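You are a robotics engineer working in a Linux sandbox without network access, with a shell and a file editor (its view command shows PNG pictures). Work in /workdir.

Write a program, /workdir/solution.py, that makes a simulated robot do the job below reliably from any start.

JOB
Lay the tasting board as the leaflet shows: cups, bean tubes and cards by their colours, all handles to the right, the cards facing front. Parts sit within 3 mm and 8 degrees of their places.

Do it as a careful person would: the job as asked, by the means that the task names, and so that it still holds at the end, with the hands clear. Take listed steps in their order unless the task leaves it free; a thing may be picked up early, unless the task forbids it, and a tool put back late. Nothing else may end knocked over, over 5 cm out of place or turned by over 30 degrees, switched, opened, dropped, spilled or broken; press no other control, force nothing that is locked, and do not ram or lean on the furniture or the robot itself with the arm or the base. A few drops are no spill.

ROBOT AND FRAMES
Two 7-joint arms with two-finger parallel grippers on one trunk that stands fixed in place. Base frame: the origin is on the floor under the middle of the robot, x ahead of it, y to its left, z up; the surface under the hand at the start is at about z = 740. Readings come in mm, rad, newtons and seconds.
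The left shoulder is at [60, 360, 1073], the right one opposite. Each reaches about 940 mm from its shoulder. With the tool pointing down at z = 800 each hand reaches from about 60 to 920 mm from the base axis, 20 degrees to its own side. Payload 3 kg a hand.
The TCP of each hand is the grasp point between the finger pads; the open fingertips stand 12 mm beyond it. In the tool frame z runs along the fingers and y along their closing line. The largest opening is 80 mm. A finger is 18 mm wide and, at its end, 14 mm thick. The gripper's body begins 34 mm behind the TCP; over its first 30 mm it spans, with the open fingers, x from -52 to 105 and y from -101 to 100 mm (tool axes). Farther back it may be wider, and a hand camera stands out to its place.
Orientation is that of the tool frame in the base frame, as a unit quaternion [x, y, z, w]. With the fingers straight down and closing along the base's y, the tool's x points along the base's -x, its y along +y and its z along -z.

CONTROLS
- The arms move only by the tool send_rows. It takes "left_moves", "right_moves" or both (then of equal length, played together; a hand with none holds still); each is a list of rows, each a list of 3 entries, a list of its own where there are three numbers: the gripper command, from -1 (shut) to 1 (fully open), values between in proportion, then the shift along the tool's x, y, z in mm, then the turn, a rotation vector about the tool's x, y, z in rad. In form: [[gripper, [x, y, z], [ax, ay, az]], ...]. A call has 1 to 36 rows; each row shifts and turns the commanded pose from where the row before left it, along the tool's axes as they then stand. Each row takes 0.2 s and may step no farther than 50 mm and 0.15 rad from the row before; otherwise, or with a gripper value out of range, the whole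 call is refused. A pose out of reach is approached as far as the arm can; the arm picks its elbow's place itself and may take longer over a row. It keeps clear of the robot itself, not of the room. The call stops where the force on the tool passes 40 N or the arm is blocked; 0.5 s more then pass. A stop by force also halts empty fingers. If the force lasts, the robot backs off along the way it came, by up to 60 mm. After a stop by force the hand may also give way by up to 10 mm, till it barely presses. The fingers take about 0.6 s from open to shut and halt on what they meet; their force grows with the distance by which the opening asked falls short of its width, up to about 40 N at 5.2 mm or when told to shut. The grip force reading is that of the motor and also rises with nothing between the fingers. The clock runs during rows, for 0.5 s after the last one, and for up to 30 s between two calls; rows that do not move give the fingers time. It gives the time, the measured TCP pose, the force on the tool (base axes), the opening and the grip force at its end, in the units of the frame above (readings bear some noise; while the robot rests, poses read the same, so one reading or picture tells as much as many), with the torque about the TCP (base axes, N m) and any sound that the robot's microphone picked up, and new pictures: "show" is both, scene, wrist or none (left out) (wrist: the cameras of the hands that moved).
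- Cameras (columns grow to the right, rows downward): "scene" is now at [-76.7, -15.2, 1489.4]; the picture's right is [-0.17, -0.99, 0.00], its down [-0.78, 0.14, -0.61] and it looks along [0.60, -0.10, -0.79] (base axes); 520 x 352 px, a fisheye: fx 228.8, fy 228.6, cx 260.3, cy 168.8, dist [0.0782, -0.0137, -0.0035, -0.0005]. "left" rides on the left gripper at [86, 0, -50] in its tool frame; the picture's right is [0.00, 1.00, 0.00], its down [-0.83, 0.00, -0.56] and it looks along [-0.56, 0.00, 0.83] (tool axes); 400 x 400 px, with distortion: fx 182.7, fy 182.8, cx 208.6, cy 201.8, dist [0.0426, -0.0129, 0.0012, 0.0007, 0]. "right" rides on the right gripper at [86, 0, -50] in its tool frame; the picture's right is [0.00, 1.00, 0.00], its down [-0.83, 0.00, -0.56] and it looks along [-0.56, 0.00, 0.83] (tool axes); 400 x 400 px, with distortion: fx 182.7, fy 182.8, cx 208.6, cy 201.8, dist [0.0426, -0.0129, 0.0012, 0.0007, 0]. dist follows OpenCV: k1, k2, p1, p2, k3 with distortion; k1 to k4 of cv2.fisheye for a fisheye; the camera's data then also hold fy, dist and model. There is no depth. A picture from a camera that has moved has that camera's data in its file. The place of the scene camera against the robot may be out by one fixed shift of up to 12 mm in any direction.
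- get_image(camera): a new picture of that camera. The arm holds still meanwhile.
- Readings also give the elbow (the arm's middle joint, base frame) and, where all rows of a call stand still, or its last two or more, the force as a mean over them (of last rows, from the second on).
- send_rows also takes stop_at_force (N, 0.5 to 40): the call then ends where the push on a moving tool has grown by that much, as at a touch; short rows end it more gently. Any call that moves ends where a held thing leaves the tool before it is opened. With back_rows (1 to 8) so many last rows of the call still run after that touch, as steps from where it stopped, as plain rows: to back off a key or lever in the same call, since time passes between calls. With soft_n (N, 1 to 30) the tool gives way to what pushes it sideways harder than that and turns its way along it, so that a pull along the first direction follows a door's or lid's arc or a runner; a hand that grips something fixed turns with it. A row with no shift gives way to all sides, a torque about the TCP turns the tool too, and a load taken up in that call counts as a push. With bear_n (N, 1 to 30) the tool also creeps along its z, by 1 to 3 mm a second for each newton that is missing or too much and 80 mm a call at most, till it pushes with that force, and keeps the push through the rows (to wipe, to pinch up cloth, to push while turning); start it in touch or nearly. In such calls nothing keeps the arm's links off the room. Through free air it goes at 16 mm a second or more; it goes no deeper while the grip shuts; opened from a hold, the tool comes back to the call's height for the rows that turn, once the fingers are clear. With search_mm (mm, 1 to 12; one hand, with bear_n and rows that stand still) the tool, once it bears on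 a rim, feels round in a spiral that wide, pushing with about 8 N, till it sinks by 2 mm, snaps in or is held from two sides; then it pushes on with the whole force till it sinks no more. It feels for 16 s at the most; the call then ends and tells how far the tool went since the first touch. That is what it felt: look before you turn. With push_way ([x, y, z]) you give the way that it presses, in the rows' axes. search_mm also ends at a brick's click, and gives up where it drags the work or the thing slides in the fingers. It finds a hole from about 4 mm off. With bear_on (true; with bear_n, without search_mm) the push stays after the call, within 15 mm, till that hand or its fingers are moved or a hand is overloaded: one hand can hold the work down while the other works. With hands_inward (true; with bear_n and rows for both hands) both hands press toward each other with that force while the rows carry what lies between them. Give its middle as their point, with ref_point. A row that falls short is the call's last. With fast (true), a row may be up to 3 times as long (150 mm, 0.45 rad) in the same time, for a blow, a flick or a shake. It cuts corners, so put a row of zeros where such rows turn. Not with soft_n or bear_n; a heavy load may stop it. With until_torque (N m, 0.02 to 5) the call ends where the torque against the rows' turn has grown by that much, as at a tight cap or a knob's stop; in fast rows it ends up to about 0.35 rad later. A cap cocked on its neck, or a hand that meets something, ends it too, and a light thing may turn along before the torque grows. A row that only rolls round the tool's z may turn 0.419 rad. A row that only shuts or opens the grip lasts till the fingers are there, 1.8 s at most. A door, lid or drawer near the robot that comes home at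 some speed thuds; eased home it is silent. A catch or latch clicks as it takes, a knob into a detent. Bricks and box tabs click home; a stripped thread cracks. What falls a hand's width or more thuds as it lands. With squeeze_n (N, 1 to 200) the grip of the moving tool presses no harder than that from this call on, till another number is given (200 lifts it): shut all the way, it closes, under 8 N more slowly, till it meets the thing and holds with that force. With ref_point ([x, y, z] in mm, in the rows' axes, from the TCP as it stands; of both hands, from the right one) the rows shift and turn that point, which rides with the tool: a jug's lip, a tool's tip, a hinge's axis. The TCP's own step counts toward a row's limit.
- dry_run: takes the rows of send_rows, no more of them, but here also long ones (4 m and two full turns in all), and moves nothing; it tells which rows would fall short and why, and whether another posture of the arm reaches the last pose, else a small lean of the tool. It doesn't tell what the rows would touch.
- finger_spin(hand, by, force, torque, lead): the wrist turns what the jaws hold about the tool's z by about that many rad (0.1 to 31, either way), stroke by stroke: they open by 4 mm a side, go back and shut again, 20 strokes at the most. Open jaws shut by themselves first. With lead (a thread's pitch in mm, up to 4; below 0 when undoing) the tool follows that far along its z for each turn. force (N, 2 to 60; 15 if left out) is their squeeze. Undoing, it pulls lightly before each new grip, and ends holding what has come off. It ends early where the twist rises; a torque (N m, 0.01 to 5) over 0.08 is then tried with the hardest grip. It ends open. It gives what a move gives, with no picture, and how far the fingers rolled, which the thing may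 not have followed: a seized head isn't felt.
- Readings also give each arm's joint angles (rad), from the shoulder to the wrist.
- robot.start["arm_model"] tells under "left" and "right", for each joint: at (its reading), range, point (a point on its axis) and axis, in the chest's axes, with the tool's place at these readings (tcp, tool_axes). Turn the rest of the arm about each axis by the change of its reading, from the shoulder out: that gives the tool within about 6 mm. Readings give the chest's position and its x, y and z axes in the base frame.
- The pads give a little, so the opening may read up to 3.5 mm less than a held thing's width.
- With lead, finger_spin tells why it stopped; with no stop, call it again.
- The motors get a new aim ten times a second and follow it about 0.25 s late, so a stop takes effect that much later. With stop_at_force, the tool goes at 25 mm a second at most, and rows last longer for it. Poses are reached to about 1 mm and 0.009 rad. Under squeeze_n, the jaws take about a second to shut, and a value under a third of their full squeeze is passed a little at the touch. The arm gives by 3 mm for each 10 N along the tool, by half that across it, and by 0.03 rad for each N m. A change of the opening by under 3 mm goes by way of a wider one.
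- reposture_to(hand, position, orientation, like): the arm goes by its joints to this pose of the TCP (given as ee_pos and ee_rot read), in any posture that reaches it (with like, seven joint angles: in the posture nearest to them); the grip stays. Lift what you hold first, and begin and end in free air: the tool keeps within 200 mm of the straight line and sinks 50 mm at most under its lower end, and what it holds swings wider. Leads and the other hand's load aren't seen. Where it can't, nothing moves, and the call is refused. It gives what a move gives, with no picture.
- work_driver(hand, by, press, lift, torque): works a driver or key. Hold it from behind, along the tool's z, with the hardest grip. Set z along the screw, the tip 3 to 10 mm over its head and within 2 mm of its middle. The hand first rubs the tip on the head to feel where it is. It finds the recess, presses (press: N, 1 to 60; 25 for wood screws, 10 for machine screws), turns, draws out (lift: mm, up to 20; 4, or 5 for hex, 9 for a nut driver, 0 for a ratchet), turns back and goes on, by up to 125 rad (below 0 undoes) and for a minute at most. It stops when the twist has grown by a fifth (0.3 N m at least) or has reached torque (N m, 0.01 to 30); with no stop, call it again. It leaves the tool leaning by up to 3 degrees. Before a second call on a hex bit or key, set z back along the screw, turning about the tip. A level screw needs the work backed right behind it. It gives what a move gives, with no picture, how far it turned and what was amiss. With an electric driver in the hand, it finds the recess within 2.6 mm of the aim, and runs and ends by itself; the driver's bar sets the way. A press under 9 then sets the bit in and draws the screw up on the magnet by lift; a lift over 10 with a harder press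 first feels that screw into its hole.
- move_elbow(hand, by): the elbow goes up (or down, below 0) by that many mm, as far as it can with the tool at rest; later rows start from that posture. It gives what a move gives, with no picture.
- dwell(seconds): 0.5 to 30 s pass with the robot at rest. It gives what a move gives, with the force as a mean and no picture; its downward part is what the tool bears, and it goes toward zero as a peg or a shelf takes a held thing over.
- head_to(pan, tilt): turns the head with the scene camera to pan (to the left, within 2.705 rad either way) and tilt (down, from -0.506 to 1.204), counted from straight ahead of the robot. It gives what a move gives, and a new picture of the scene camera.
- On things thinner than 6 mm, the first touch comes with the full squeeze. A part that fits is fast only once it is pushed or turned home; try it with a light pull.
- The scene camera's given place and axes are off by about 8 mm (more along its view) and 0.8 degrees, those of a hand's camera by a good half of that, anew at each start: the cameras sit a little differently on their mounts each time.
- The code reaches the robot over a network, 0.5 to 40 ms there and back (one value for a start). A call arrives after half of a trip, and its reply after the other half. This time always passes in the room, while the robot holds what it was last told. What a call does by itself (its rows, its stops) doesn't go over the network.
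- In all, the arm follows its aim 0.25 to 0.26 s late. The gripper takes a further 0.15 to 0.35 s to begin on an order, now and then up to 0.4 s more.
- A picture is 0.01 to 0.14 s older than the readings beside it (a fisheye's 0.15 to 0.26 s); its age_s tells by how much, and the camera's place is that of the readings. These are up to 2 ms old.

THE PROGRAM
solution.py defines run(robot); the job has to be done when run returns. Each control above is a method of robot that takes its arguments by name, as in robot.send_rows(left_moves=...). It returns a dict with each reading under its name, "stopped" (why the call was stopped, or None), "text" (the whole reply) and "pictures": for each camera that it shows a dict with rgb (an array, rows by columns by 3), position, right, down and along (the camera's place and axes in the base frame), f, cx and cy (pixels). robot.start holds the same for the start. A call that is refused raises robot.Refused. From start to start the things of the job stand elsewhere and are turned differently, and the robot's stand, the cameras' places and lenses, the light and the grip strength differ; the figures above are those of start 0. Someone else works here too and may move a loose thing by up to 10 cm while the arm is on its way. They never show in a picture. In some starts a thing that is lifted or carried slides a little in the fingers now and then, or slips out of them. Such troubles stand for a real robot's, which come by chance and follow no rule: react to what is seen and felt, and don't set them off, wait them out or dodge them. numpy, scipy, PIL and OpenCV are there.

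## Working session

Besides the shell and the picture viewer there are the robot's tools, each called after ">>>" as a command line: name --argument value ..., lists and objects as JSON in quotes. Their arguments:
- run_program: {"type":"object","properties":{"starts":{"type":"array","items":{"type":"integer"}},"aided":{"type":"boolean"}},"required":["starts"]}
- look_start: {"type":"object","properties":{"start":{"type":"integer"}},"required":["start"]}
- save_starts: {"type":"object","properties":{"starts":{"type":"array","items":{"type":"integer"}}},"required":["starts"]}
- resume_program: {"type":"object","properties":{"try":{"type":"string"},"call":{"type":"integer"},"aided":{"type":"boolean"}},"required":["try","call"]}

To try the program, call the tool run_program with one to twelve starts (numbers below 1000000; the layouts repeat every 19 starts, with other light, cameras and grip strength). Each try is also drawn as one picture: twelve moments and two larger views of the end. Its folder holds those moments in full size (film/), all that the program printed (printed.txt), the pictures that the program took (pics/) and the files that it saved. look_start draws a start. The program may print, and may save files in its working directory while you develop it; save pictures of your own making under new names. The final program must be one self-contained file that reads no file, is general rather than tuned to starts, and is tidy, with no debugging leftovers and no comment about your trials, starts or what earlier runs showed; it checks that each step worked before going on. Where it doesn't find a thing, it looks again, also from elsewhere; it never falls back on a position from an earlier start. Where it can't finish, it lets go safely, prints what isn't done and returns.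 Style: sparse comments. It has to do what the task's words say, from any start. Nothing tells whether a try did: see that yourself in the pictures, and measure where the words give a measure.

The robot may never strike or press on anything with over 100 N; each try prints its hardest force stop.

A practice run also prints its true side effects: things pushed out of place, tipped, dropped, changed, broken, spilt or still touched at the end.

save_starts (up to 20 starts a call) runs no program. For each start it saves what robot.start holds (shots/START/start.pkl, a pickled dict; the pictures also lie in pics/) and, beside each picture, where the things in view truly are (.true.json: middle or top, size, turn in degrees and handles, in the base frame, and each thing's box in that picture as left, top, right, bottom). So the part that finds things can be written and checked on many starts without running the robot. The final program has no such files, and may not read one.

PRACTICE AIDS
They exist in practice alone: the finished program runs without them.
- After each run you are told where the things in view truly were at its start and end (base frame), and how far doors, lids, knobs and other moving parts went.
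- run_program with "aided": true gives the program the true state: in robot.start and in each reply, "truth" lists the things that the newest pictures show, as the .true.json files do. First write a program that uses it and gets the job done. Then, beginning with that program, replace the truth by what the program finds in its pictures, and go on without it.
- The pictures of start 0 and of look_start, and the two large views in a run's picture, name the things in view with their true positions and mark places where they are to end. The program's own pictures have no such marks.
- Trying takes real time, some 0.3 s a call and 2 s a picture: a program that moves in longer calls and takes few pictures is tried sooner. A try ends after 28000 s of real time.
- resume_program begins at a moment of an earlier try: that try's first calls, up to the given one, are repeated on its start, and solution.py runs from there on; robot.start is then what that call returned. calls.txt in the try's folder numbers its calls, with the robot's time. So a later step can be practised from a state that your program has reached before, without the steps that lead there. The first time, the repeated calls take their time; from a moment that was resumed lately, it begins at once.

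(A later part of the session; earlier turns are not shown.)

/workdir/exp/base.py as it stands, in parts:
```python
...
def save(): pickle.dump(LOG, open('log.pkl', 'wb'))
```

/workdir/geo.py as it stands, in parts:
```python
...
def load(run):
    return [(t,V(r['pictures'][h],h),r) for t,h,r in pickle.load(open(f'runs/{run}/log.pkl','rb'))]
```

```bash
cd /workdir && cat src/d_view.py src/e_plan.py exp/proto.py
```

```text
# ---------------------------------------------------------------- pictures

class View:
    """A hand camera's picture; it follows the arm's current estimate of the camera's mount."""

    def __init__(self, picture, arm):
        self.arm, self.tool, self.width = arm, arm.pose(), arm.width()
        self.rgb = picture["rgb"].astype(np.float32)
        self.given = shift(*picture["position"])
        self.given[:3, :3] = np.stack([picture["right"], picture["down"], picture["along"]], 1)
        self.focal = np.array([picture["f"], picture["fy"]])
        self.centre = np.array([picture["cx"], picture["cy"]])
        self.dist = np.array(picture["dist"], float)
        self.free = self.free_of_fingers()

    @property
    def camera(self):
        return self.given @ self.arm.mount

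    def project(self, points, camera=None):
        camera = self.camera if camera is None else camera
        q = (points - camera[:3, 3]) @ camera[:3, :3]
        depth = np.maximum(q[..., 2], 1.0)
        x, y = q[..., 0] / depth, q[..., 1] / depth
        k1, k2, p1, p2 = self.dist[:4]
        r2 = np.minimum(x * x + y * y, 3.0)
        gain = 1 + r2 * (k1 + k2 * r2) + 2 * p1 * np.clip(y, -2, 2) + 2 * p2 * np.clip(x, -2, 2)
        return np.stack([x * gain + p2 * r2, y * gain + p1 * r2], -1) * self.focal + self.centre

    def free_of_fingers(self):
        free = np.zeros(self.rgb.shape[:2], np.uint8)
        free[3:-3, 3:-3] = 1
        inner = self.width / 2
        solids = [grid([-20, 20], [-100, 100], [-34])]
        for side in (-1, 1):
            solids.append(grid([-9.5, 9.5], [side * (inner - 1), side * (inner + 15)], [-7, 12]))
            solids.append(np.r_[grid([-10, 10], [side * (inner + 6), side * (inner + 16)], [-4]),
                                grid([-11, 11], [side * (inner + 8), side * (inner + 27)], [-20, -36])])
        hand = np.zeros_like(free)
        for solid in solids:
            outline = cv2.convexHull(self.project(apply(self.tool, solid)).round().astype(np.int32))
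            cv2.fillConvexPoly(hand, outline, 1)
        margin = 21 if np.array_equal(self.arm.mount, np.eye(4)) else 5
        return free & (1 - cv2.dilate(hand, np.ones((margin, margin), np.uint8)))

    def sees(self, uv):
        u, v = np.moveaxis(np.clip(uv, 0, np.array(self.free.shape[::-1]) - 1).round().astype(int), -1, 0)
        return self.free[v, u] > 0


def sample(image, uv, method=cv2.INTER_LINEAR):
    uv = uv.astype(np.float32)
    return cv2.remap(image, uv[..., 0], uv[..., 1], method, borderMode=cv2.BORDER_REPLICATE)


# ---------------------------------------------------------------- the board's pose and the cameras' mounts

def board_edges():
    """Rows of point, outward normal and the colour contrast that falls across the edge."""
    contrast = {"red": (1, -0.5, -0.5), "green": (-1, 1, 0), "blue": (-1, 0, 1)}
    rows = []
    for s in (-1, 1):
        for colour, x in COLUMNS.items():
            rows += [(x + t, -68 + 4 * s, 0.3, 0, s, 0, *contrast[colour]) for t in spaced(-42, 42, 8)]
            rows += [(x + 46 * s, -68 + t, 0.3, s, 0, 0, *contrast[colour]) for t in (-1.2, 0, 1.2)]
            rows += [(x + t, 82 + 8.3 * s, 0.3, 0, s, 0, 0.2, 0.6, -0.8) for t in spaced(-26, 26, 9)]
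            rows += [(x + 31.3 * s, 82 + t, 0.3, s, 0, 0, 0.2, 0.6, -0.8) for t in (-5.5, 5.5)]
        rows += [(t, 105 * s, 0, 0, s, 0, -0.33, -0.33, -0.33) for t in spaced(-190, 190, 10)]
        rows += [(200 * s, t, 0, s, 0, 0, -0.33, -0.33, -0.33) for t in spaced(-95, 95, 10)]
    return np.array(rows, float)


BOARD_EDGES = board_edges()


def match_board(view, board, reach):
    points, normals = apply(board, BOARD_EDGES[:, :3]), BOARD_EDGES[:, 3:6] @ board[:3, :3].T
    uv = view.project(points)
    along = unit(view.project(points + np.cross([0, 0, 0.5], normals)) - uv)
    across = along[:, ::-1] * [1, -1]
    across *= np.sign(((view.project(points + normals / 2) - uv) * across).sum(1, keepdims=True))
    s = np.arange(-reach - 2, reach + 2.01, 0.25)
    line = uv[:, None] + across[:, None] * s[:, None]
    profile = sum(sample(view.rgb, line + along[:, None] * k, cv2.INTER_CUBIC) for k in (-0.7, 0, 0.7)) / 3
    fall = -4 * ndimage.gaussian_filter1d((profile * BOARD_EDGES[:, None, 6:]).sum(-1), 3, axis=1, order=1)
    best = fall[:, 8:-8].argmax(1) + 8
    left, peak, right = (fall[np.arange(len(best)), best + k] for k in (-1, 0, 1))
    offset = s[best] + 0.125 * np.clip((left - right) / (left - 2 * peak + right - 1e-9), -1, 1)
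    is_outline = BOARD_EDGES[:, 2] == 0
    usable = view.sees(uv) & (~is_outline | (((view.camera[:3, 3] - points) * normals).sum(1) < -5))
    found = usable & (peak > 3) & (peak >= np.maximum(left, right))
    return found, (uv + across * offset[:, None])[found], across[found], usable.sum()


def fit_board(views, board, arms=(), reaches=(8, 5, 3, 2)):
    """Refines the board's pose, and the mounts of the given arms; also returns the share of edges that fit."""
    for reach in reaches:
        matches = [match_board(view, board, reach) for view in views]
        mounts = [arm.mount for arm in arms]

        def place(x):
            for i, arm in enumerate(arms):
                arm.mount = mounts[i] @ shift(*x[4 + 6 * i:7 + 6 * i]) @ turn(*x[7 + 6 * i:10 + 6 * i])
            return board @ shift(x[0], x[1], x[3] if arms else 0) @ turn(z=x[2])

        def residuals(x):
            points = apply(place(x), BOARD_EDGES[:, :3])
            errors = [((view.project(points[found]) - at) * across).sum(1)
                      for view, (found, at, across, _) in zip(views, matches)]
            return np.concatenate(errors + [0.02 * x])

        fit = least_squares(residuals, np.zeros(4 + 6 * len(arms)), loss="cauchy", f_scale=max(reach / 5, 0.5), max_nfev=25)
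        board = place(fit.x)
    return board, (np.abs(fit.fun[:-len(fit.x)]) < 0.8).sum() / max(sum(m[3] for m in matches), 30)


# ---------------------------------------------------------------- grasps

@dataclass
class Grasp:
    tool: np.ndarray    # in the part's frame
    width: float
    cost: float
    key: tuple          # grasps with one key differ only by a spin about the part's axis


def grasps(kind):
    found = []

    def add(contact, yaw, pitch, width, cost, roll=0.0, depth=3.0):
        tool = tool_pose(contact, yaw, pitch, roll) @ shift(z=-depth)
        key = (contact, pitch, depth, roll) + (() if kind in SPINS_FREELY else (yaw,))
        found.append(Grasp(tool, width, cost + (pitch / 45) ** 2, key))

    if kind == "card":
        for yaw, pitch in itertools.product((0, 180), range(-45, 46, 15)):
            add((0, 0, 50), yaw + 90, pitch, 60.0, 0.0)
            add((0, 0, 50), yaw, pitch, 2.0, 0.5)
    elif kind == "spoon":
        for yaw, x, roll in itertools.product((0, 180), (10, 20, 26, 32, 37), (-15, -10, -5, 0, 5, 10, 15)):
            add((x, 0, 3), yaw, 0, 6.0, (roll / 15) ** 2 + (x / 60) ** 2, roll, depth=10.0)
    else:
        below = {"tube": (24, 14), "glass": (16, 10), "dish": (13, 9), "cup": (11, 7, 3)}[kind]
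        yaws = [y for y in range(0, 360, 10 if kind == "cup" else 15) if kind != "cup" or abs(wrap(2 * y + 180)) > 70]
        for yaw, pitch, (rank, under) in itertools.product(yaws, range(-45, 46, 15), enumerate(below)):
            z = HEIGHT[kind] - under
            add((0, 0, z), yaw, pitch, 2 * float(radius(kind, z)), 0.3 * rank)
    own = clearance([g.tool for g in found], SURFACE[kind], FULL_OPENING, fingers=False)
    return [g for g, room in zip(found, own) if room > 5]


GRASPS = {kind: grasps(kind) for kind in ORDER}


def opening_around(grasp, margin):
    return min(grasp.width + 2 * margin, FULL_OPENING)


@dataclass
class Plan:
    arm: Arm
    grasp: Grasp
    goal: np.ndarray    # the part's pose when set down
    cost: float


class Scene:
    """What is known of the table."""

    def __init__(self):
        self.board = None
        self.parts = []
        self.fixtures = np.zeros((0, 3))

    @property
    def table(self):
        return self.board[2, 3] - BOARD_THICK

    def obstacles(self, without=None):
        return np.concatenate([self.fixtures] + [p.points() for p in self.parts if p is not without and p.pose is not None])

    def over_board(self, points, margin=0.0):
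        local = (points - self.board[:3, 3]) @ self.board[:3, :3]
        return (np.abs(local[..., :2]) < BOARD_HALF + margin).all(-1)

    def headroom(self, tools, corners, ground):
        points = apply(tools, corners)
        return (points[..., 2] - np.where(self.over_board(points, 4), self.board[2, 3], ground)).min(-1)

    def grasp_costs(self, arm, part, pose, margin):
        """The cost of each grasp of the part at that pose, for a hand that comes straight down."""
        options = GRASPS[part.kind]
        tools = pose @ np.array([g.tool for g in options])
        costs = np.maximum(arm.strain(tools), arm.strain(shift(z=90) @ tools))
        costs[(np.abs(tools[:, 2, 1]) > 0.3) | (tools[:, 2, 2] > -0.6)] = np.inf
        others = self.obstacles(without=part)
        others = others[np.linalg.norm(others[:, :2] - pose[:2, 3], axis=1) < 300]
        ground = min(apply(pose, SURFACE[part.kind])[:, 2].min(), self.table + MAT_THICK)
        for i in np.flatnonzero(np.isfinite(costs)):
            opening = opening_around(options[i], margin)
            tips, body = hand_corners(opening)
            room = min(clearance([shift(z=up) @ tools[i] for up in (0, 25)], others, opening).min(),
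                       self.headroom(tools[i], body, self.table + MAT_THICK))
            if part.kind != "spoon":
                room = min(room, 3 * self.headroom(tools[i], tips, ground))
            costs[i] += np.inf if room < 1.5 else max(16 / room - 1, 0)
        return costs

    def plan(self, arms, part, goal):
        """The cheapest way for one arm to carry the part to the goal, or None."""
        options = GRASPS[part.kind]
        best = None
        for arm in arms:
            take = self.grasp_costs(arm, part, part.pose, TAKE_MARGIN[part.kind])
            if not np.isfinite(take).any():
                continue
            put = self.grasp_costs(arm, part, goal, PUT_MARGIN[part.kind])
            across = max(-arm.side * part.pose[1, 3], 0) / 250
            yaws = [[arm.unwound(T @ g.tool)[3] for g in options] for T in (part.pose, goal)]
            for i, j in itertools.product(np.flatnonzero(np.isfinite(take)), np.flatnonzero(np.isfinite(put))):
                if options[i].key == options[j].key:
                    cost = across + options[i].cost + take[i] + put[j] + abs(yaws[0][i] - yaws[1][j]) / 500 + abs(yaws[0][i]) / 900
                    if best is None or cost < best.cost:
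                        best = Plan(arm, options[i], goal @ options[j].tool @ inv(options[i].tool), cost)
        return best

    def route(self, arm, goal, load=None):
        """Waypoints that take the hand, and its load (points in the tool frame), over everything to the goal."""
        body = np.concatenate(hand_corners(FULL_OPENING) + (() if load is None else (load,)))
        over = self.table + MAT_THICK + HEIGHT["tube"] + 14

        def raised(T, extra):
            return shift(z=max(over + extra - apply(T, body)[:, 2].min(), 0)) @ T

        start, best = arm.aim, None
        for extra, back in itertools.product((0, 50, 120), (0, 100, 200)):
            ends = [raised(start, extra), raised(goal, extra)]
            if back:
                x = min(T[0, 3] for T in ends) + 50 - back
                ends[1:1] = [shift(x=min(max(x, 330) - T[0, 3], 0)) @ T for T in ends]
            poses = [T for a, b in zip(ends, ends[1:]) for T in arm.between(a, b)]
            sag = max(over - 6 - apply(np.array(poses), body)[..., 2].min(), 0)
            room = clearance(poses, self.fixtures, FULL_OPENING).min()
            flaw = sag + max(20 - room, 0) + 100 * (not np.isfinite(arm.strain(poses)).all())
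            if best is None or flaw < best[0] - 3:
                best = flaw, ends
            if best[0] < 3:
                break
        way = [start] + best[1] + [goal]
        return [b for a, b in zip(way, way[1:]) if not np.allclose(a, b, atol=1e-3)] or [goal]


TAKE_MARGIN = {"card": 8, "tube": 8, "glass": 8, "dish": 8, "cup": 8, "spoon": 6}
PUT_MARGIN = {"card": 4, "tube": 4, "glass": 4, "dish": 4, "cup": 4, "spoon": 2.5}


import pickle, time
LOG = []
def truth_parts(truth):
    out = []
    for t in truth:
        w = t['name'].split(); kind = w[-1]
        kind = {'pot':'dish'}.get(kind, kind)
        if kind not in HEIGHT: continue
        T = shift(*t['centre']) @ turn(z=t['yaw']) @ shift(-9.5 if kind == 'cup' else 0, 0, -HEIGHT[kind]/2)
        p = Part(kind, w[0] if w[0] in COLUMNS else None, T); p.tilt = t['tilt']
        out.append(p)
    return out
def snap(arm, tag, **info):
    r = arm.robot.get_image(camera=arm.name)
    LOG.append(dict(tag=tag, hand=arm.name, pic=r['pictures'][arm.name], truth=r.get('truth'), tool=arm.pose(), width=arm.width(), mount=arm.mount, **info))
    arm.truth = r.get('truth')
    return View(r['pictures'][arm.name], arm)
def view_pose(target, height, yaw, pitch, roll=0):
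    T = tool_pose((0,0,0), yaw, pitch, roll)
    axis = T[:3,:3] @ CAMERA_AXIS
    return shift(*(np.array(target) + axis*height/axis[2] - T[:3,:3] @ CAMERA_AT)) @ T
def say(*a):
    print(*[np.round(x,1).tolist() if isinstance(x,(np.ndarray,float,np.floating)) else x for x in a])
def run(robot):
    try: work(robot)
    finally: pickle.dump(LOG, open('log.pkl','wb'))
def work(robot):
    arms = [Arm(robot,'left'), Arm(robot,'right')]
    park = {a: tool_pose((420, 470*a.side, 1080)) for a in arms}
    sc = Scene()
    tr = robot.start['truth']
    b = tr[0]; sc.board = shift(b['centre'][0], b['centre'][1], 764) @ turn(z=b['yaw'])
    for a in arms: a.move(park[a])
    views = []
    for a in arms:
        s = a.side
        for x, y in ((420, 480), (680, 440), (680, 200), (420, 200)):
            a.move(view_pose((x, y*s, 740), 340, 0, -22), rest=1); snap(a, 'survey')
        c = sc.board[:3,3]
        for (dy, h, yaw, pitch) in ((0,260,0,-25), (0,240,60,-15), (0,240,-120,-15), (0,220,-30,12), (60,170,0,-25)):
            T = view_pose(c+[-20,dy*s,0], h, yaw*s, pitch)
            while not np.isfinite(a.strain(T))[0]: T = shift(-15, 15*s) @ T
            why = a.move(T, rest=1); views.append(snap(a, 'cal'))
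            if why: say('cal', why)
        a.move(shift(z=100) @ a.aim, park[a])
    sc.board, q = fit_board(views, sc.board, arms)
    say('board', sc.board[:3,3], heading(sc.board), q*100, b['centre'], b['yaw'])
    LOG.append(dict(tag='board', board=sc.board, mounts={a.name: a.mount for a in arms}))
    c = sc.board[:3,3]
    sc.fixtures = np.array([[c[0]+150+0.55*z, c[1]+y, 740+z] for y in range(-230,250,20) for z in range(0,270,20)], float)
    sc.parts = truth_parts(tr)
    sc.parts += [n for l in LOG if l.get('truth') for n in truth_parts(l['truth']) if n.kind == 'dish'][:1]
    print({t['name']: (t['size'], t['centre'], t['yaw']) for l in LOG if l.get('truth') for t in l['truth'] if t['name'].split()[-1] not in HEIGHT})
    for kind in ORDER:
        todo = [p for p in sc.parts if p.kind == kind]
        cols = list(COLUMNS)
        for p in todo:
            if getattr(p, 'tilt', 0) > 20: continue
            col = p.colour or ('blue' if kind == 'dish' else cols.pop())
            idx = sc.parts.index(p)
            def tp(a):
                c = [n for n in truth_parts(a.truth) if n.kind == kind and n.colour == p.colour]
                if kind in ('glass', 'spoon'):
                    c = [n for n in c if not any(o is not p and o.kind == kind and gap(o.pose, n.pose) < 6 for o in sc.parts)]
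                if not c: say('not in truth'); return p
                return min(c, key=lambda n: gap(n.pose, a.pose()))
            seat = seat_pose(sc.board, kind, col)
            t0 = time.time(); plan = sc.plan(arms, p, seat)
            if plan is None: say(str(p), 'NO PLAN'); continue
            a, g = plan.arm, plan.grasp
            say('==', str(p), col, a.name, g.key, 'cost', plan.cost, 'time', time.time()-t0, 'clock', a.reply['clock'])
            for o in arms:
                if o is not a and gap(o.aim, park[o]) > 20: o.move(*sc.route(o, park[o]))
            for k in range(3):
                T = p.pose @ g.tool
                why = a.move(*sc.route(a, shift(z=100 if kind == 'spoon' else 75) @ T), opening=80, rest=1)
                if why: say('hover', why)
                snap(a, 'hover', idx=idx, kind=kind)
                n = tp(a)
                if gap(n.pose, p.pose) < 2: break
                say('MOVED', p.pose[:3,3], n.pose[:3,3], heading(p.pose), heading(n.pose), n.tilt); p.pose = n.pose
                plan = sc.plan([a], p, seat); g = plan.grasp
            a.set_fingers(opening_around(g, TAKE_MARGIN[kind]), 2)
            why = a.move(shift(z=8) @ T, step=20); a.settle(T)
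            why2 = a.feel_down(8)
            if why or why2: say('down', why, why2)
            snap(a, 'at', idx=idx, kind=kind)
            a.set_fingers(0, 4)
            say('grip', a.width(), g.width, a.reply[a.name+'_finger_force'], a.reply[a.name+'_force'], (a.pose()-T)[:3,3])
            held = inv(a.pose()) @ p.pose
            why = a.move(shift(z=25) @ a.aim, step=10)
            if why: say('lift', why, a.reply['text'][-300:]); 
            snap(a, 'lifted', idx=idx, kind=kind, held=held)
            say('inhand', (inv(a.pose()) @ tp(a).pose - held)[:3,3], getattr(tp(a),'tilt',0), a.width())
            G = plan.goal @ inv(held)
            depth = -SEATS[kind][2]
            why = why or a.move(*sc.route(a, shift(z=depth+30) @ G, apply(held, SURFACE[kind])), rest=1)
            snap(a, 'over', idx=idx, kind=kind, held=held)
            if why:
                say('carry', why, a.reply['text'][-300:], a.width(), tp(a).pose[:3,3], getattr(tp(a),'tilt',0))
                a.move(shift(z=60) @ a.aim, opening=80); snap(a, 'lost', idx=idx, kind=kind); p.pose = tp(a).pose
                continue
            d = (inv(a.pose()) @ tp(a).pose - held)[:3,3]
            say('inhand', d, getattr(tp(a),'tilt',0), a.width())
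            if np.linalg.norm(d) > 2:
                say('SLID'); held = held.copy(); held[:3,3] += d; G = plan.goal @ inv(held)
            a.move(shift(z=depth+4) @ G, step=12); a.settle(G, 0.5)
            why = a.feel_down(4+depth+(5 if kind != 'spoon' else 0), step=1.5)
            say('put', why and why[:40], (a.pose()-G)[:3,3], a.reply[a.name+'_force'])
            a.set_fingers(opening_around(g, PUT_MARGIN[kind]), 4)
            why = a.move(shift(z=30) @ a.aim, step=10)
            why = a.move(shift(z=50) @ a.aim, step=25); a.set_fingers(80, 3)
            snap(a, 'after', idx=idx, kind=kind)
            n = tp(a); e = inv(seat) @ n.pose
            say('result', e[:3,3], heading(e), getattr(n,'tilt',0))
            p.pose = n.pose
            for n in truth_parts(a.truth):
                c = [o for o in sc.parts if o.kind == n.kind and o.colour == n.colour]
                if not c: continue
                o = min(c, key=lambda o: gap(o.pose, n.pose))
                if gap(o.pose, n.pose) > 2.5: say('OTHER MOVED', str(o), o.pose[:3,3], n.pose[:3,3], n.tilt); o.pose = n.pose
            for t in a.truth:
                if t['name'] == 'tasting board' and t['centre'] != b['centre']: say('BOARD MOVED', t['centre'], t['yaw']); b = t
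    for a in arms: a.move(*sc.route(a, park[a]))
    a = arms[0]; a.move(view_pose(sc.board[:3,3], 280, 0, -15), rest=1); snap(a, 'end'); a.move(park[a])
```

```bash
cd /workdir && cat mont.py geo.py t5.py; cat runs/009_start0/printed.txt; ls runs/009_start0 runs/009_start0/pics | head -40; ls -la runs/009_start0
```

```text
import sys
from PIL import Image, ImageDraw
def mont(files,out,cols=3,scale=1.5,rot=True):
    ims=[Image.open(f).convert('RGB') for f in files]
    w=int(ims[0].width*scale);h=int(ims[0].height*scale)
    W=Image.new('RGB',(cols*w,((len(ims)+cols-1)//cols)*h))
    for k,(f,im) in enumerate(zip(files,ims)):
        if rot and 'scene' not in f and 'film' not in f: im=im.rotate(180)
        im=im.resize((w,h),Image.BICUBIC)
        ImageDraw.Draw(im).text((4,4),f.split('/')[-1][:-4],fill=(255,255,0),font_size=14)
        W.paste(im,((k%cols)*w,(k//cols)*h))
    W.save(out)
if __name__=='__main__':
    mont(sys.argv[4:],sys.argv[1],int(sys.argv[2]),float(sys.argv[3]))
import numpy as np, cv2, pickle, json
from scipy.spatial.transform import Rotation as Rot
from scipy.optimize import least_squares
from PIL import Image
def rz(a): return Rot.from_euler('z', a, degrees=True).as_matrix()
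class V:
    def __init__(s, pic, hand=None):
        s.pic=pic; s.hand=hand; s.rgb=pic['rgb'].astype(np.float32)
        s.p0=np.array(pic['position'],float); s.R0=np.stack([pic['right'],pic['down'],pic['along']],1)
        s.fix(np.zeros(6))
    def fix(s,c):
        s.p=s.p0+s.R0@c[:3]; s.R=s.R0@Rot.from_rotvec(c[3:6]).as_matrix()
    def proj(s,P):
        q=(P-s.p)@s.R; z=np.maximum(q[...,2],1e-3); x=q[...,0]/z; y=q[...,1]/z
        k=s.pic['dist']; r2=np.minimum(x*x+y*y,3.5)
        g=1+k[0]*r2+k[1]*r2*r2+k[4]*r2**3
        u=x*g+2*k[2]*x*y+k[3]*(r2+2*x*x); v=y*g+k[2]*(r2+2*y*y)+2*k[3]*x*y
        return np.stack([u*s.pic['f']+s.pic['cx'],v*s.pic['fy']+s.pic['cy']],-1)
    def ray(s,uv):
        K=np.array([[s.pic['f'],0,s.pic['cx']],[0,s.pic['fy'],s.pic['cy']],[0,0,1]])
        n=cv2.undistortPoints(np.array(uv,float).reshape(-1,1,2),K,np.array(s.pic['dist'])).reshape(-1,2)
        return np.c_[n,np.ones(len(n))]@s.R.T
    def at(s,uv,z):
        d=s.ray(uv); return s.p+d*((z-s.p[2])/d[:,2:])
    def samp(s,uv,img=None,interp=cv2.INTER_LINEAR):
        img=s.rgb if img is None else img
        uv=uv.astype(np.float32)
        return cv2.remap(img,uv[...,0],uv[...,1],interp,borderValue=0)
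def load(run):
    return [(t,V(r['pictures'][h],h),r) for t,h,r in pickle.load(open(f'runs/{run}/log.pkl','rb'))]
import pickle,time
from solution import *
class Rb: pass
for s in (0,3,7,11,13,15):
    r=Rb(); r.start=pickle.load(open(f'shots/{s}/start.pkl','rb'))
    import json
    tr=json.load(open(f'shots/{s}/pics/000_scene.true.json'))['things']
    arms=[Arm(r,'left'),Arm(r,'right')]
    sc=Scene(); b=tr[0]; sc.board=shift(*b['centre'][:2],764)@turn(z=b['yaw']); c=sc.board[:3,3]
    sc.fixtures = np.array([[c[0]+150+0.55*z, c[1]+y, 740+z] for y in range(-230,250,20) for z in range(0,270,20)], float)
    sc.parts=truth_parts(tr)
    print('start',s)
    for kind in ORDER:
        cols=list(COLUMNS)
        for p in [p for p in sc.parts if p.kind==kind]:
            col=p.colour or cols.pop(); seat=seat_pose(sc.board,kind,col); t=time.time()
            pl=sc.plan(arms,p,seat)
            print(' ',p,col,pl and (pl.arm.name,pl.grasp.key,round(pl.cost,2),int(pl.arm.unwound(p.pose@pl.grasp.tool)[3]),int(pl.arm.unwound(pl.goal@pl.grasp.tool)[3])),round(time.time()-t,2))
            p.pose=seat
board [592.0, -51.4, 763.9] -89.3 97.4 [592.0, -52.0, 752.0] -89.0
{'tasting board': ([400.0, 210.0, 24.0], [592.0, -52.0, 752.0], -89.0), 'sugar cube pot': ([50.0, 50.0, 42.0], [813.0, 343.0, 761.0], 62.0), 'tasting leaflet': ([420.0, 193.0, 265.0], [853.0, -24.0, 873.0], -89.0), 'tasting fittings board': ([210.0, 340.0, 20.0], [595.0, -380.0, 750.0], -90.0), 'tasting parts board': ([210.0, 340.0, 8.0], [593.0, 322.0, 744.0], -93.0)}
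== red card red right ((0, 0, 50), 0, 3.0, 0.0, 180) cost 1.0 time 0.1 clock 65.7
grip 2.0 2.0 39.6 [-1.4, -0.8, 0.3] [0.1, 0.2, 0.3]
inhand [0.2, -0.1, -0.5] 0 2.0
inhand [-0.3, 0.3, -0.0] 0 2.0
put stopped in row 14 (right hand): the forc [0.1, -0.0, -2.1] [0.0, 0.5, 0.3]
result [-0.4, -0.3, -1.9] 0.3 0
== green card green right ((0, 0, 50), 0, 3.0, 0.0, 180) cost 0.7 time 0.0 clock 91.9
grip 1.8 2.0 40.2 [0.4, -1.0, -0.4] [0.5, 0.2, 0.1]
inhand [-0.5, -0.7, -0.7] 0 1.8
inhand [0.4, -0.2, -0.6] 0 1.8
put stopped in row 14 (right hand): the forc [-0.3, 0.5, -2.3] [0.1, 0.3, 0.2]
result [-0.4, 0.3, -1.9] 0.3 0
== blue card blue right ((0, 0, 50), -15, 3.0, 0.0, 180) cost 1.0 time 0.1 clock 119.5
grip 1.7 2.0 40.0 [-0.7, -0.2, 0.8] [0.0, -0.4, -0.3]
inhand [-0.6, -0.1, 0.5] 0 1.7
inhand [-0.3, 0.5, 0.0] 0 1.7
put stopped in row 14 (right hand): the forc [0.0, 0.3, -1.8] [0.3, -0.1, 0.2]
result [-0.4, -0.1, -1.9] 0.3 0
== red tube red right ((0, 0, 62), 0, 3.0, 0.0) cost 0.0 time 0.5 clock 147.4
grip 21.4 22.0 39.7 [-0.8, 0.4, 0.3] [0.3, -0.3, -0.4]
inhand [-0.3, 0.1, -0.1] 0 21.4
inhand [0.1, -0.9, 0.7] 0 21.4
put stopped in row 17 (right hand): the forc [0.1, 0.4, -1.7] [0.9, 0.2, 0.5]
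result [-0.0, 0.4, -1.9] 0.3 0
== green tube green right ((0, 0, 62), -15, 3.0, 0.0) cost 0.1 time 0.5 clock 175.1
grip 20.8 22.0 40.2 [0.0, 0.1, -0.1] [0.4, 0.6, 1.7]
inhand [-0.3, 0.4, -0.5] 0 20.8
inhand [0.4, 0.8, -0.0] 0 20.8
put stopped in row 7 (right hand): the force [0.3, -0.2, 13.1] [0.7, 1.1, -0.9]
result [-0.0, -0.0, -1.9] 0.3 0
== blue tube blue right ((0, 0, 62), -15, 3.0, 0.0) cost 0.1 time 0.4 clock 202.8
grip 20.3 22.0 40.4 [0.5, -0.5, 0.4] [0.4, 0.1, 0.2]
inhand [-0.1, -0.2, 0.1] 0 20.3
inhand [0.7, 0.4, -0.1] 0 20.3
put stopped in row 17 (right hand): the forc [-0.0, 0.1, -1.8] [0.1, -0.1, 0.1]
result [-0.0, -0.4, -1.9] -0.7 0
== glass blue left ((0, 0, 56), 0, 3.0, 0.0) cost 0.3 time 0.8 clock 35.5
grip 44.9 44.8 40.1 [-1.4, -0.3, -0.3] [-0.2, -0.2, -0.7]
inhand [0.0, 0.0, -0.2] 0 44.9
inhand [-0.1, -0.4, -0.0] 1 44.9
put stopped in row 10 (left hand): the force [-0.0, -0.3, -2.0] [1.0, -0.2, 0.9]
result [-0.0, 0.2, -1.9] -119.7 0
== glass green left ((0, 0, 56), 0, 3.0, 0.0) cost 0.2 time 0.8 clock 260.0
grip 44.7 44.8 39.7 [0.7, -0.1, 0.2] [0.6, -0.2, 0.4]
inhand [0.8, -0.2, -0.2] 0 44.7
inhand [1.1, -0.5, -0.4] 0 44.7
put stopped in row 12 (left hand): the force [0.1, -0.6, -1.8] [-0.3, 0.7, -1.1]
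result [1.0, -0.4, -1.9] 59.3 0
== glass red left ((0, 0, 56), -15, 3.0, 0.0) cost 0.5 time 0.9 clock 288.3
grip 44.6 44.8 39.9 [0.2, 0.5, -0.4] [-0.4, 0.3, 1.0]
inhand [0.3, 0.2, -0.4] 0 44.6
inhand [-0.3, 0.1, -0.5] 0 44.6
put stopped in row 12 (left hand): the force [-0.2, 0.5, -1.9] [-0.1, 1.1, -0.5]
result [-0.1, -1.0, -1.9] -44.7 0
== dish blue left ((0, 0, 29), 0, 3.0, 0.0) cost 0.0 time 0.5 clock 314.2
grip 48.5 46.1 40.0 [0.7, 0.2, -1.0] [0.2, -0.3, 1.1]
inhand [-0.9, 0.1, -0.3] 0 48.5
inhand [-0.2, 0.0, -0.2] 0 48.5
put stopped in row 12 (left hand): the force [-0.5, -0.5, -1.7] [1.3, 0.7, -0.4]
result [1.1, -0.2, -1.9] 149.3 0
== red cup red left ((0, 0, 49), 0, 3.0, 0.0, 310) cost 1.5 time 0.8 clock 339.1
grip 53.6 54.6 39.9 [0.5, -0.2, 0.1] [0.1, 0.7, 0.9]
inhand [0.4, -0.2, 0.1] 0 53.6
inhand [0.0, -0.1, 0.3] 0 53.6
put stopped in row 12 (left hand): the force [0.1, 0.2, -1.8] [-0.5, -0.2, 0.2]
result [-0.4, -0.4, -1.9] 0.3 0
== green cup green left ((0, 0, 49), -15, 3.0, 0.0, 150) cost 1.9 time 1.2 clock 366.4
grip 54.4 54.6 40.0 [-0.4, 0.2, -0.2] [0.4, 0.2, -0.1]
inhand [-0.7, 0.3, -0.6] 0 54.4
inhand [-0.1, 0.8, -0.6] 0 54.4
put stopped in row 11 (left hand): the force [-0.4, -0.5, -2.1] [0.4, 0.6, -0.3]
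result [-0.4, -0.8, -1.9] 0.3 0
== blue cup blue left ((0, 0, 41), -30, 3.0, 0.0, 310) cost 0.7 time 0.6 clock 395.8
grip 53.9 53.4 40.0 [0.0, 0.4, -0.4] [-0.3, -0.2, 0.2]
inhand [0.5, -0.4, -0.5] 1 53.9
inhand [0.9, -0.1, 0.3] 1 53.9
put stopped in row 12 (left hand): the force [0.2, -0.1, -2.1] [-0.6, -0.6, -0.4]
result [-0.4, -0.2, -1.9] 0.3 0
spoon NO PLAN
== spoon green right ((32, 0, 3), 0, 10.0, 0, 180) cost 6.4 time 0.1 clock 234.9
grip 6.3 6.0 40.4 [0.0, 0.6, 0.5] [-0.2, -0.2, 0.6]
inhand [-0.1, 0.7, -0.5] 0 6.3
inhand [-0.1, -0.1, 0.3] 0 6.3
put stopped in row 5 (right hand): the force [-0.3, -0.2, 2.0] [-0.6, -0.1, 0.0]
result [0.4, -0.7, 0.4] 0.3 0
== spoon red right ((37, 0, 3), 0, 10.0, 5, 180) cost 3.7 time 0.1 clock 465.0
grip 6.8 6.0 39.6 [1.6, 0.1, 1.9] [-0.2, -0.5, 0.2]
inhand [0.1, -0.4, -0.4] 4 6.8
inhand [0.2, -0.0, 0.4] 4 6.8
put stopped in row 4 (right hand): the force [0.1, 0.4, 4.1] [-0.5, 0.7, 0.9]
result [-0.6, -0.3, 0.4] -0.7 0
runs/009_start0:
calls.txt
film
film.png
log.pkl
pics
printed.txt
solution.py

runs/009_start0/pics:
000_left.json
000_left.png
000_right.json
000_right.png
000_scene.json
000_scene.png
005_left.json
005_left.png
007_left.json
007_left.png
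009_left.json
009_left.png
012_left.json
012_left.png
014_left.json
014_left.png
017_left.json
017_left.png
020_left.json
020_left.png
022_left.json
022_left.png
025_left.json
025_left.png
029_right.json
029_right.png
031_right.json
031_right.png
033_right.json
033_right.png
total 45740
drwxr-xr-x  4 agent agent     4096 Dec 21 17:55 .
drwxr-xr-x 10 agent agent     4096 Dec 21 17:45 ..
-rw-r--r--  1 agent agent     7830 Jan  1  1970 calls.txt
drwxr-xr-x  2 agent agent     4096 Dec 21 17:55 film
-rw-r--r--  1 agent agent  1351304 Jan  1  1970 film.png
-rw-r--r--  1 agent agent 45411084 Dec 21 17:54 log.pkl
drwxr-xr-x  2 agent agent    12288 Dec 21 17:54 pics
-rw-r--r--  1 agent agent     5096 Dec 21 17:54 printed.txt
-rw-r--r--  1 agent agent    30475 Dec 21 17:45 solution.py
```

View /workdir/runs/009_start0/film.png

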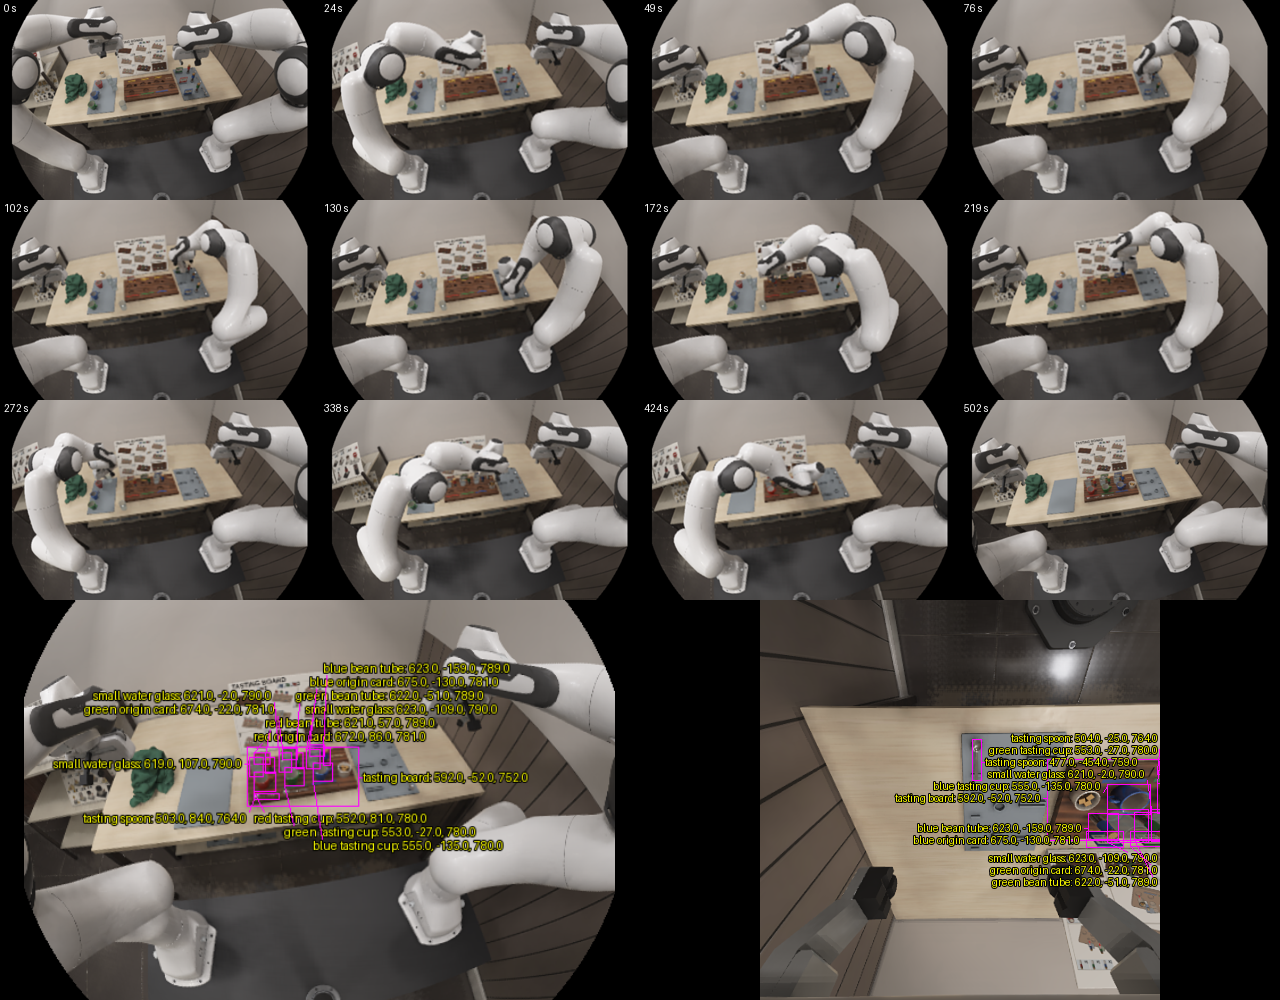

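```bash
cd /workdir && cat > lm.py <<'EOF'
import sys,pickle,numpy as np
from PIL import Image, ImageDraw
def lmont(items,out,cols=4,scale=1.0,rot=True):
    w=int(400*scale)
    W=Image.new('RGB',(cols*w,((len(items)+cols-1)//cols)*w))
    for k,(name,a) in enumerate(items):
        im=Image.fromarray(np.clip(a,0,255).astype(np.uint8))
        if rot: im=im.rotate(180)
        im=im.resize((w,w),Image.BICUBIC)
        ImageDraw.Draw(im).text((4,4),name,fill=(255,255,0),font_size=14)
        W.paste(im,((k%cols)*w,(k//cols)*w))
    W.save(out)
if __name__=='__main__':
    L=pickle.load(open(f'runs/{sys.argv[1]}/log.pkl','rb'))
    sel=sys.argv[4:]
    items=[(f"{i} {l['tag']} {l.get('kind','')}",l['pic']['rgb']) for i,l in enumerate(L) if 'pic' in l and (str(i) in sel or l['tag'] in sel or l['tag']+':'+str(l.get('kind')) in sel)]
    lmont(items,'v/m.png',int(sys.argv[2]),float(sys.argv[3]))
EOF
python lm.py 009_start0 4 1.1 survey
```

```text
(no output)
```

View /workdir/v/m.png

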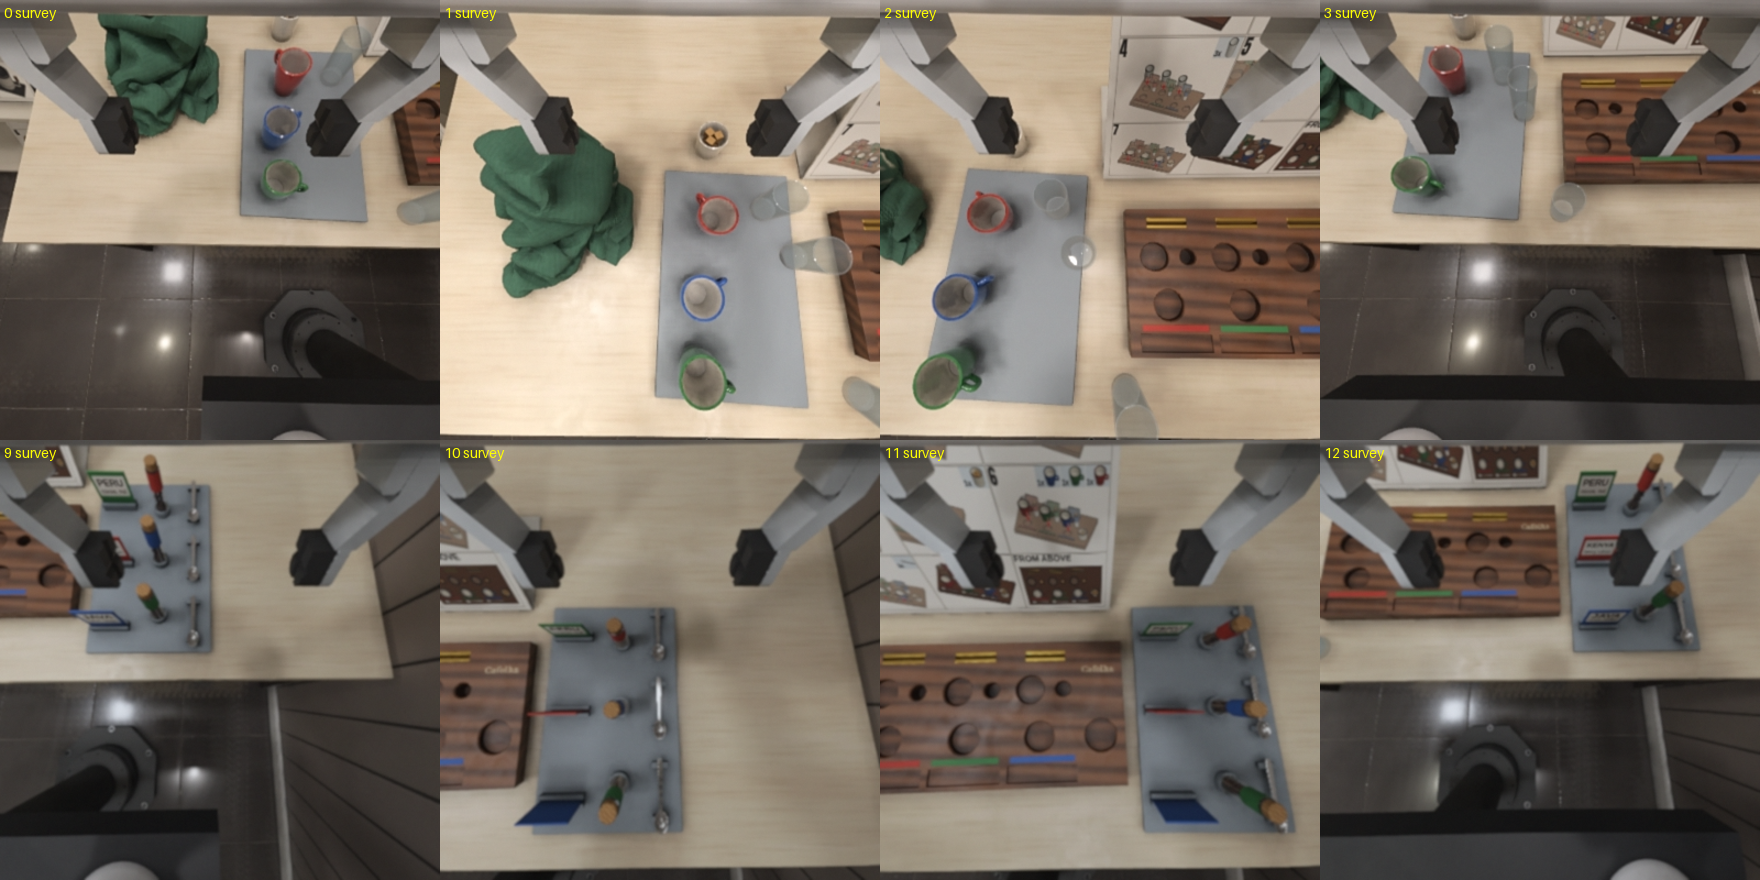

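```bash
cd /workdir && python - <<'EOF'
import pickle
L=pickle.load(open('runs/009_start0/log.pkl','rb'))
print([(i,l['tag'],l.get('kind')) for i,l in enumerate(L) if l['tag']=='hover'])
EOF
python lm.py 009_start0 5 0.95 19 20 21 22 23 34 35 36 37 38 49 50 51 52 53 64 65 66 67 68
```

```text
[(19, 'hover', 'card'), (24, 'hover', 'card'), (29, 'hover', 'card'), (34, 'hover', 'tube'), (39, 'hover', 'tube'), (44, 'hover', 'tube'), (49, 'hover', 'glass'), (54, 'hover', 'glass'), (59, 'hover', 'glass'), (64, 'hover', 'dish'), (69, 'hover', 'cup'), (74, 'hover', 'cup'), (79, 'hover', 'cup'), (84, 'hover', 'spoon'), (89, 'hover', 'spoon')]
```

View /workdir/v/m.png

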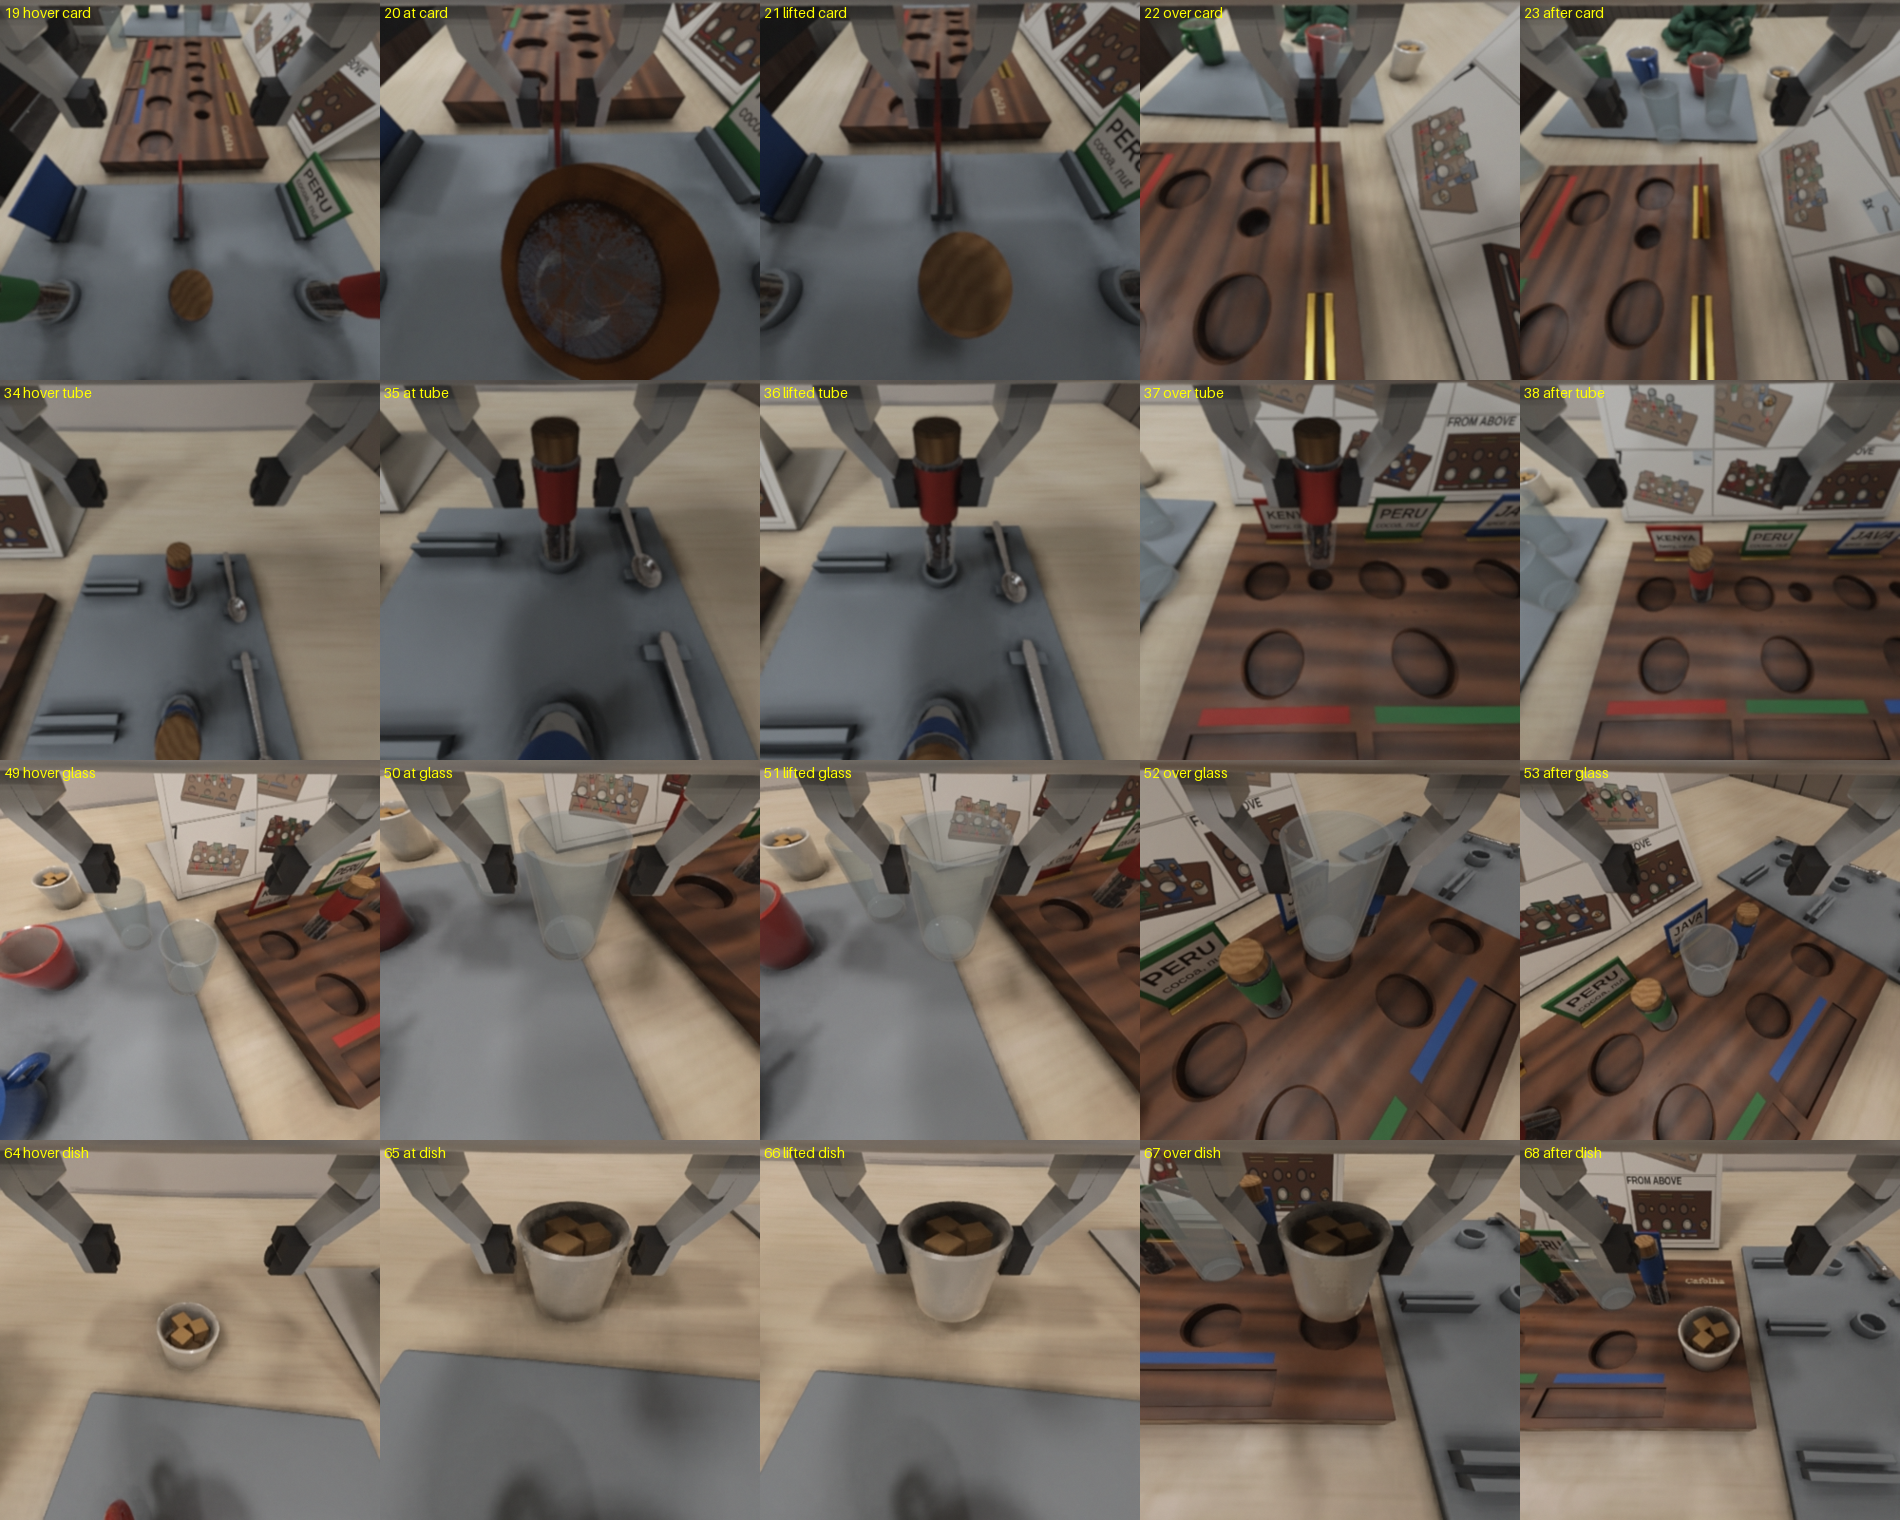

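```bash
cd /workdir && python lm.py 009_start0 5 0.95 69 70 71 72 73 79 80 81 82 83 84 85 86 87 88 89 90 91 92 94
```

```text
(no output)
```

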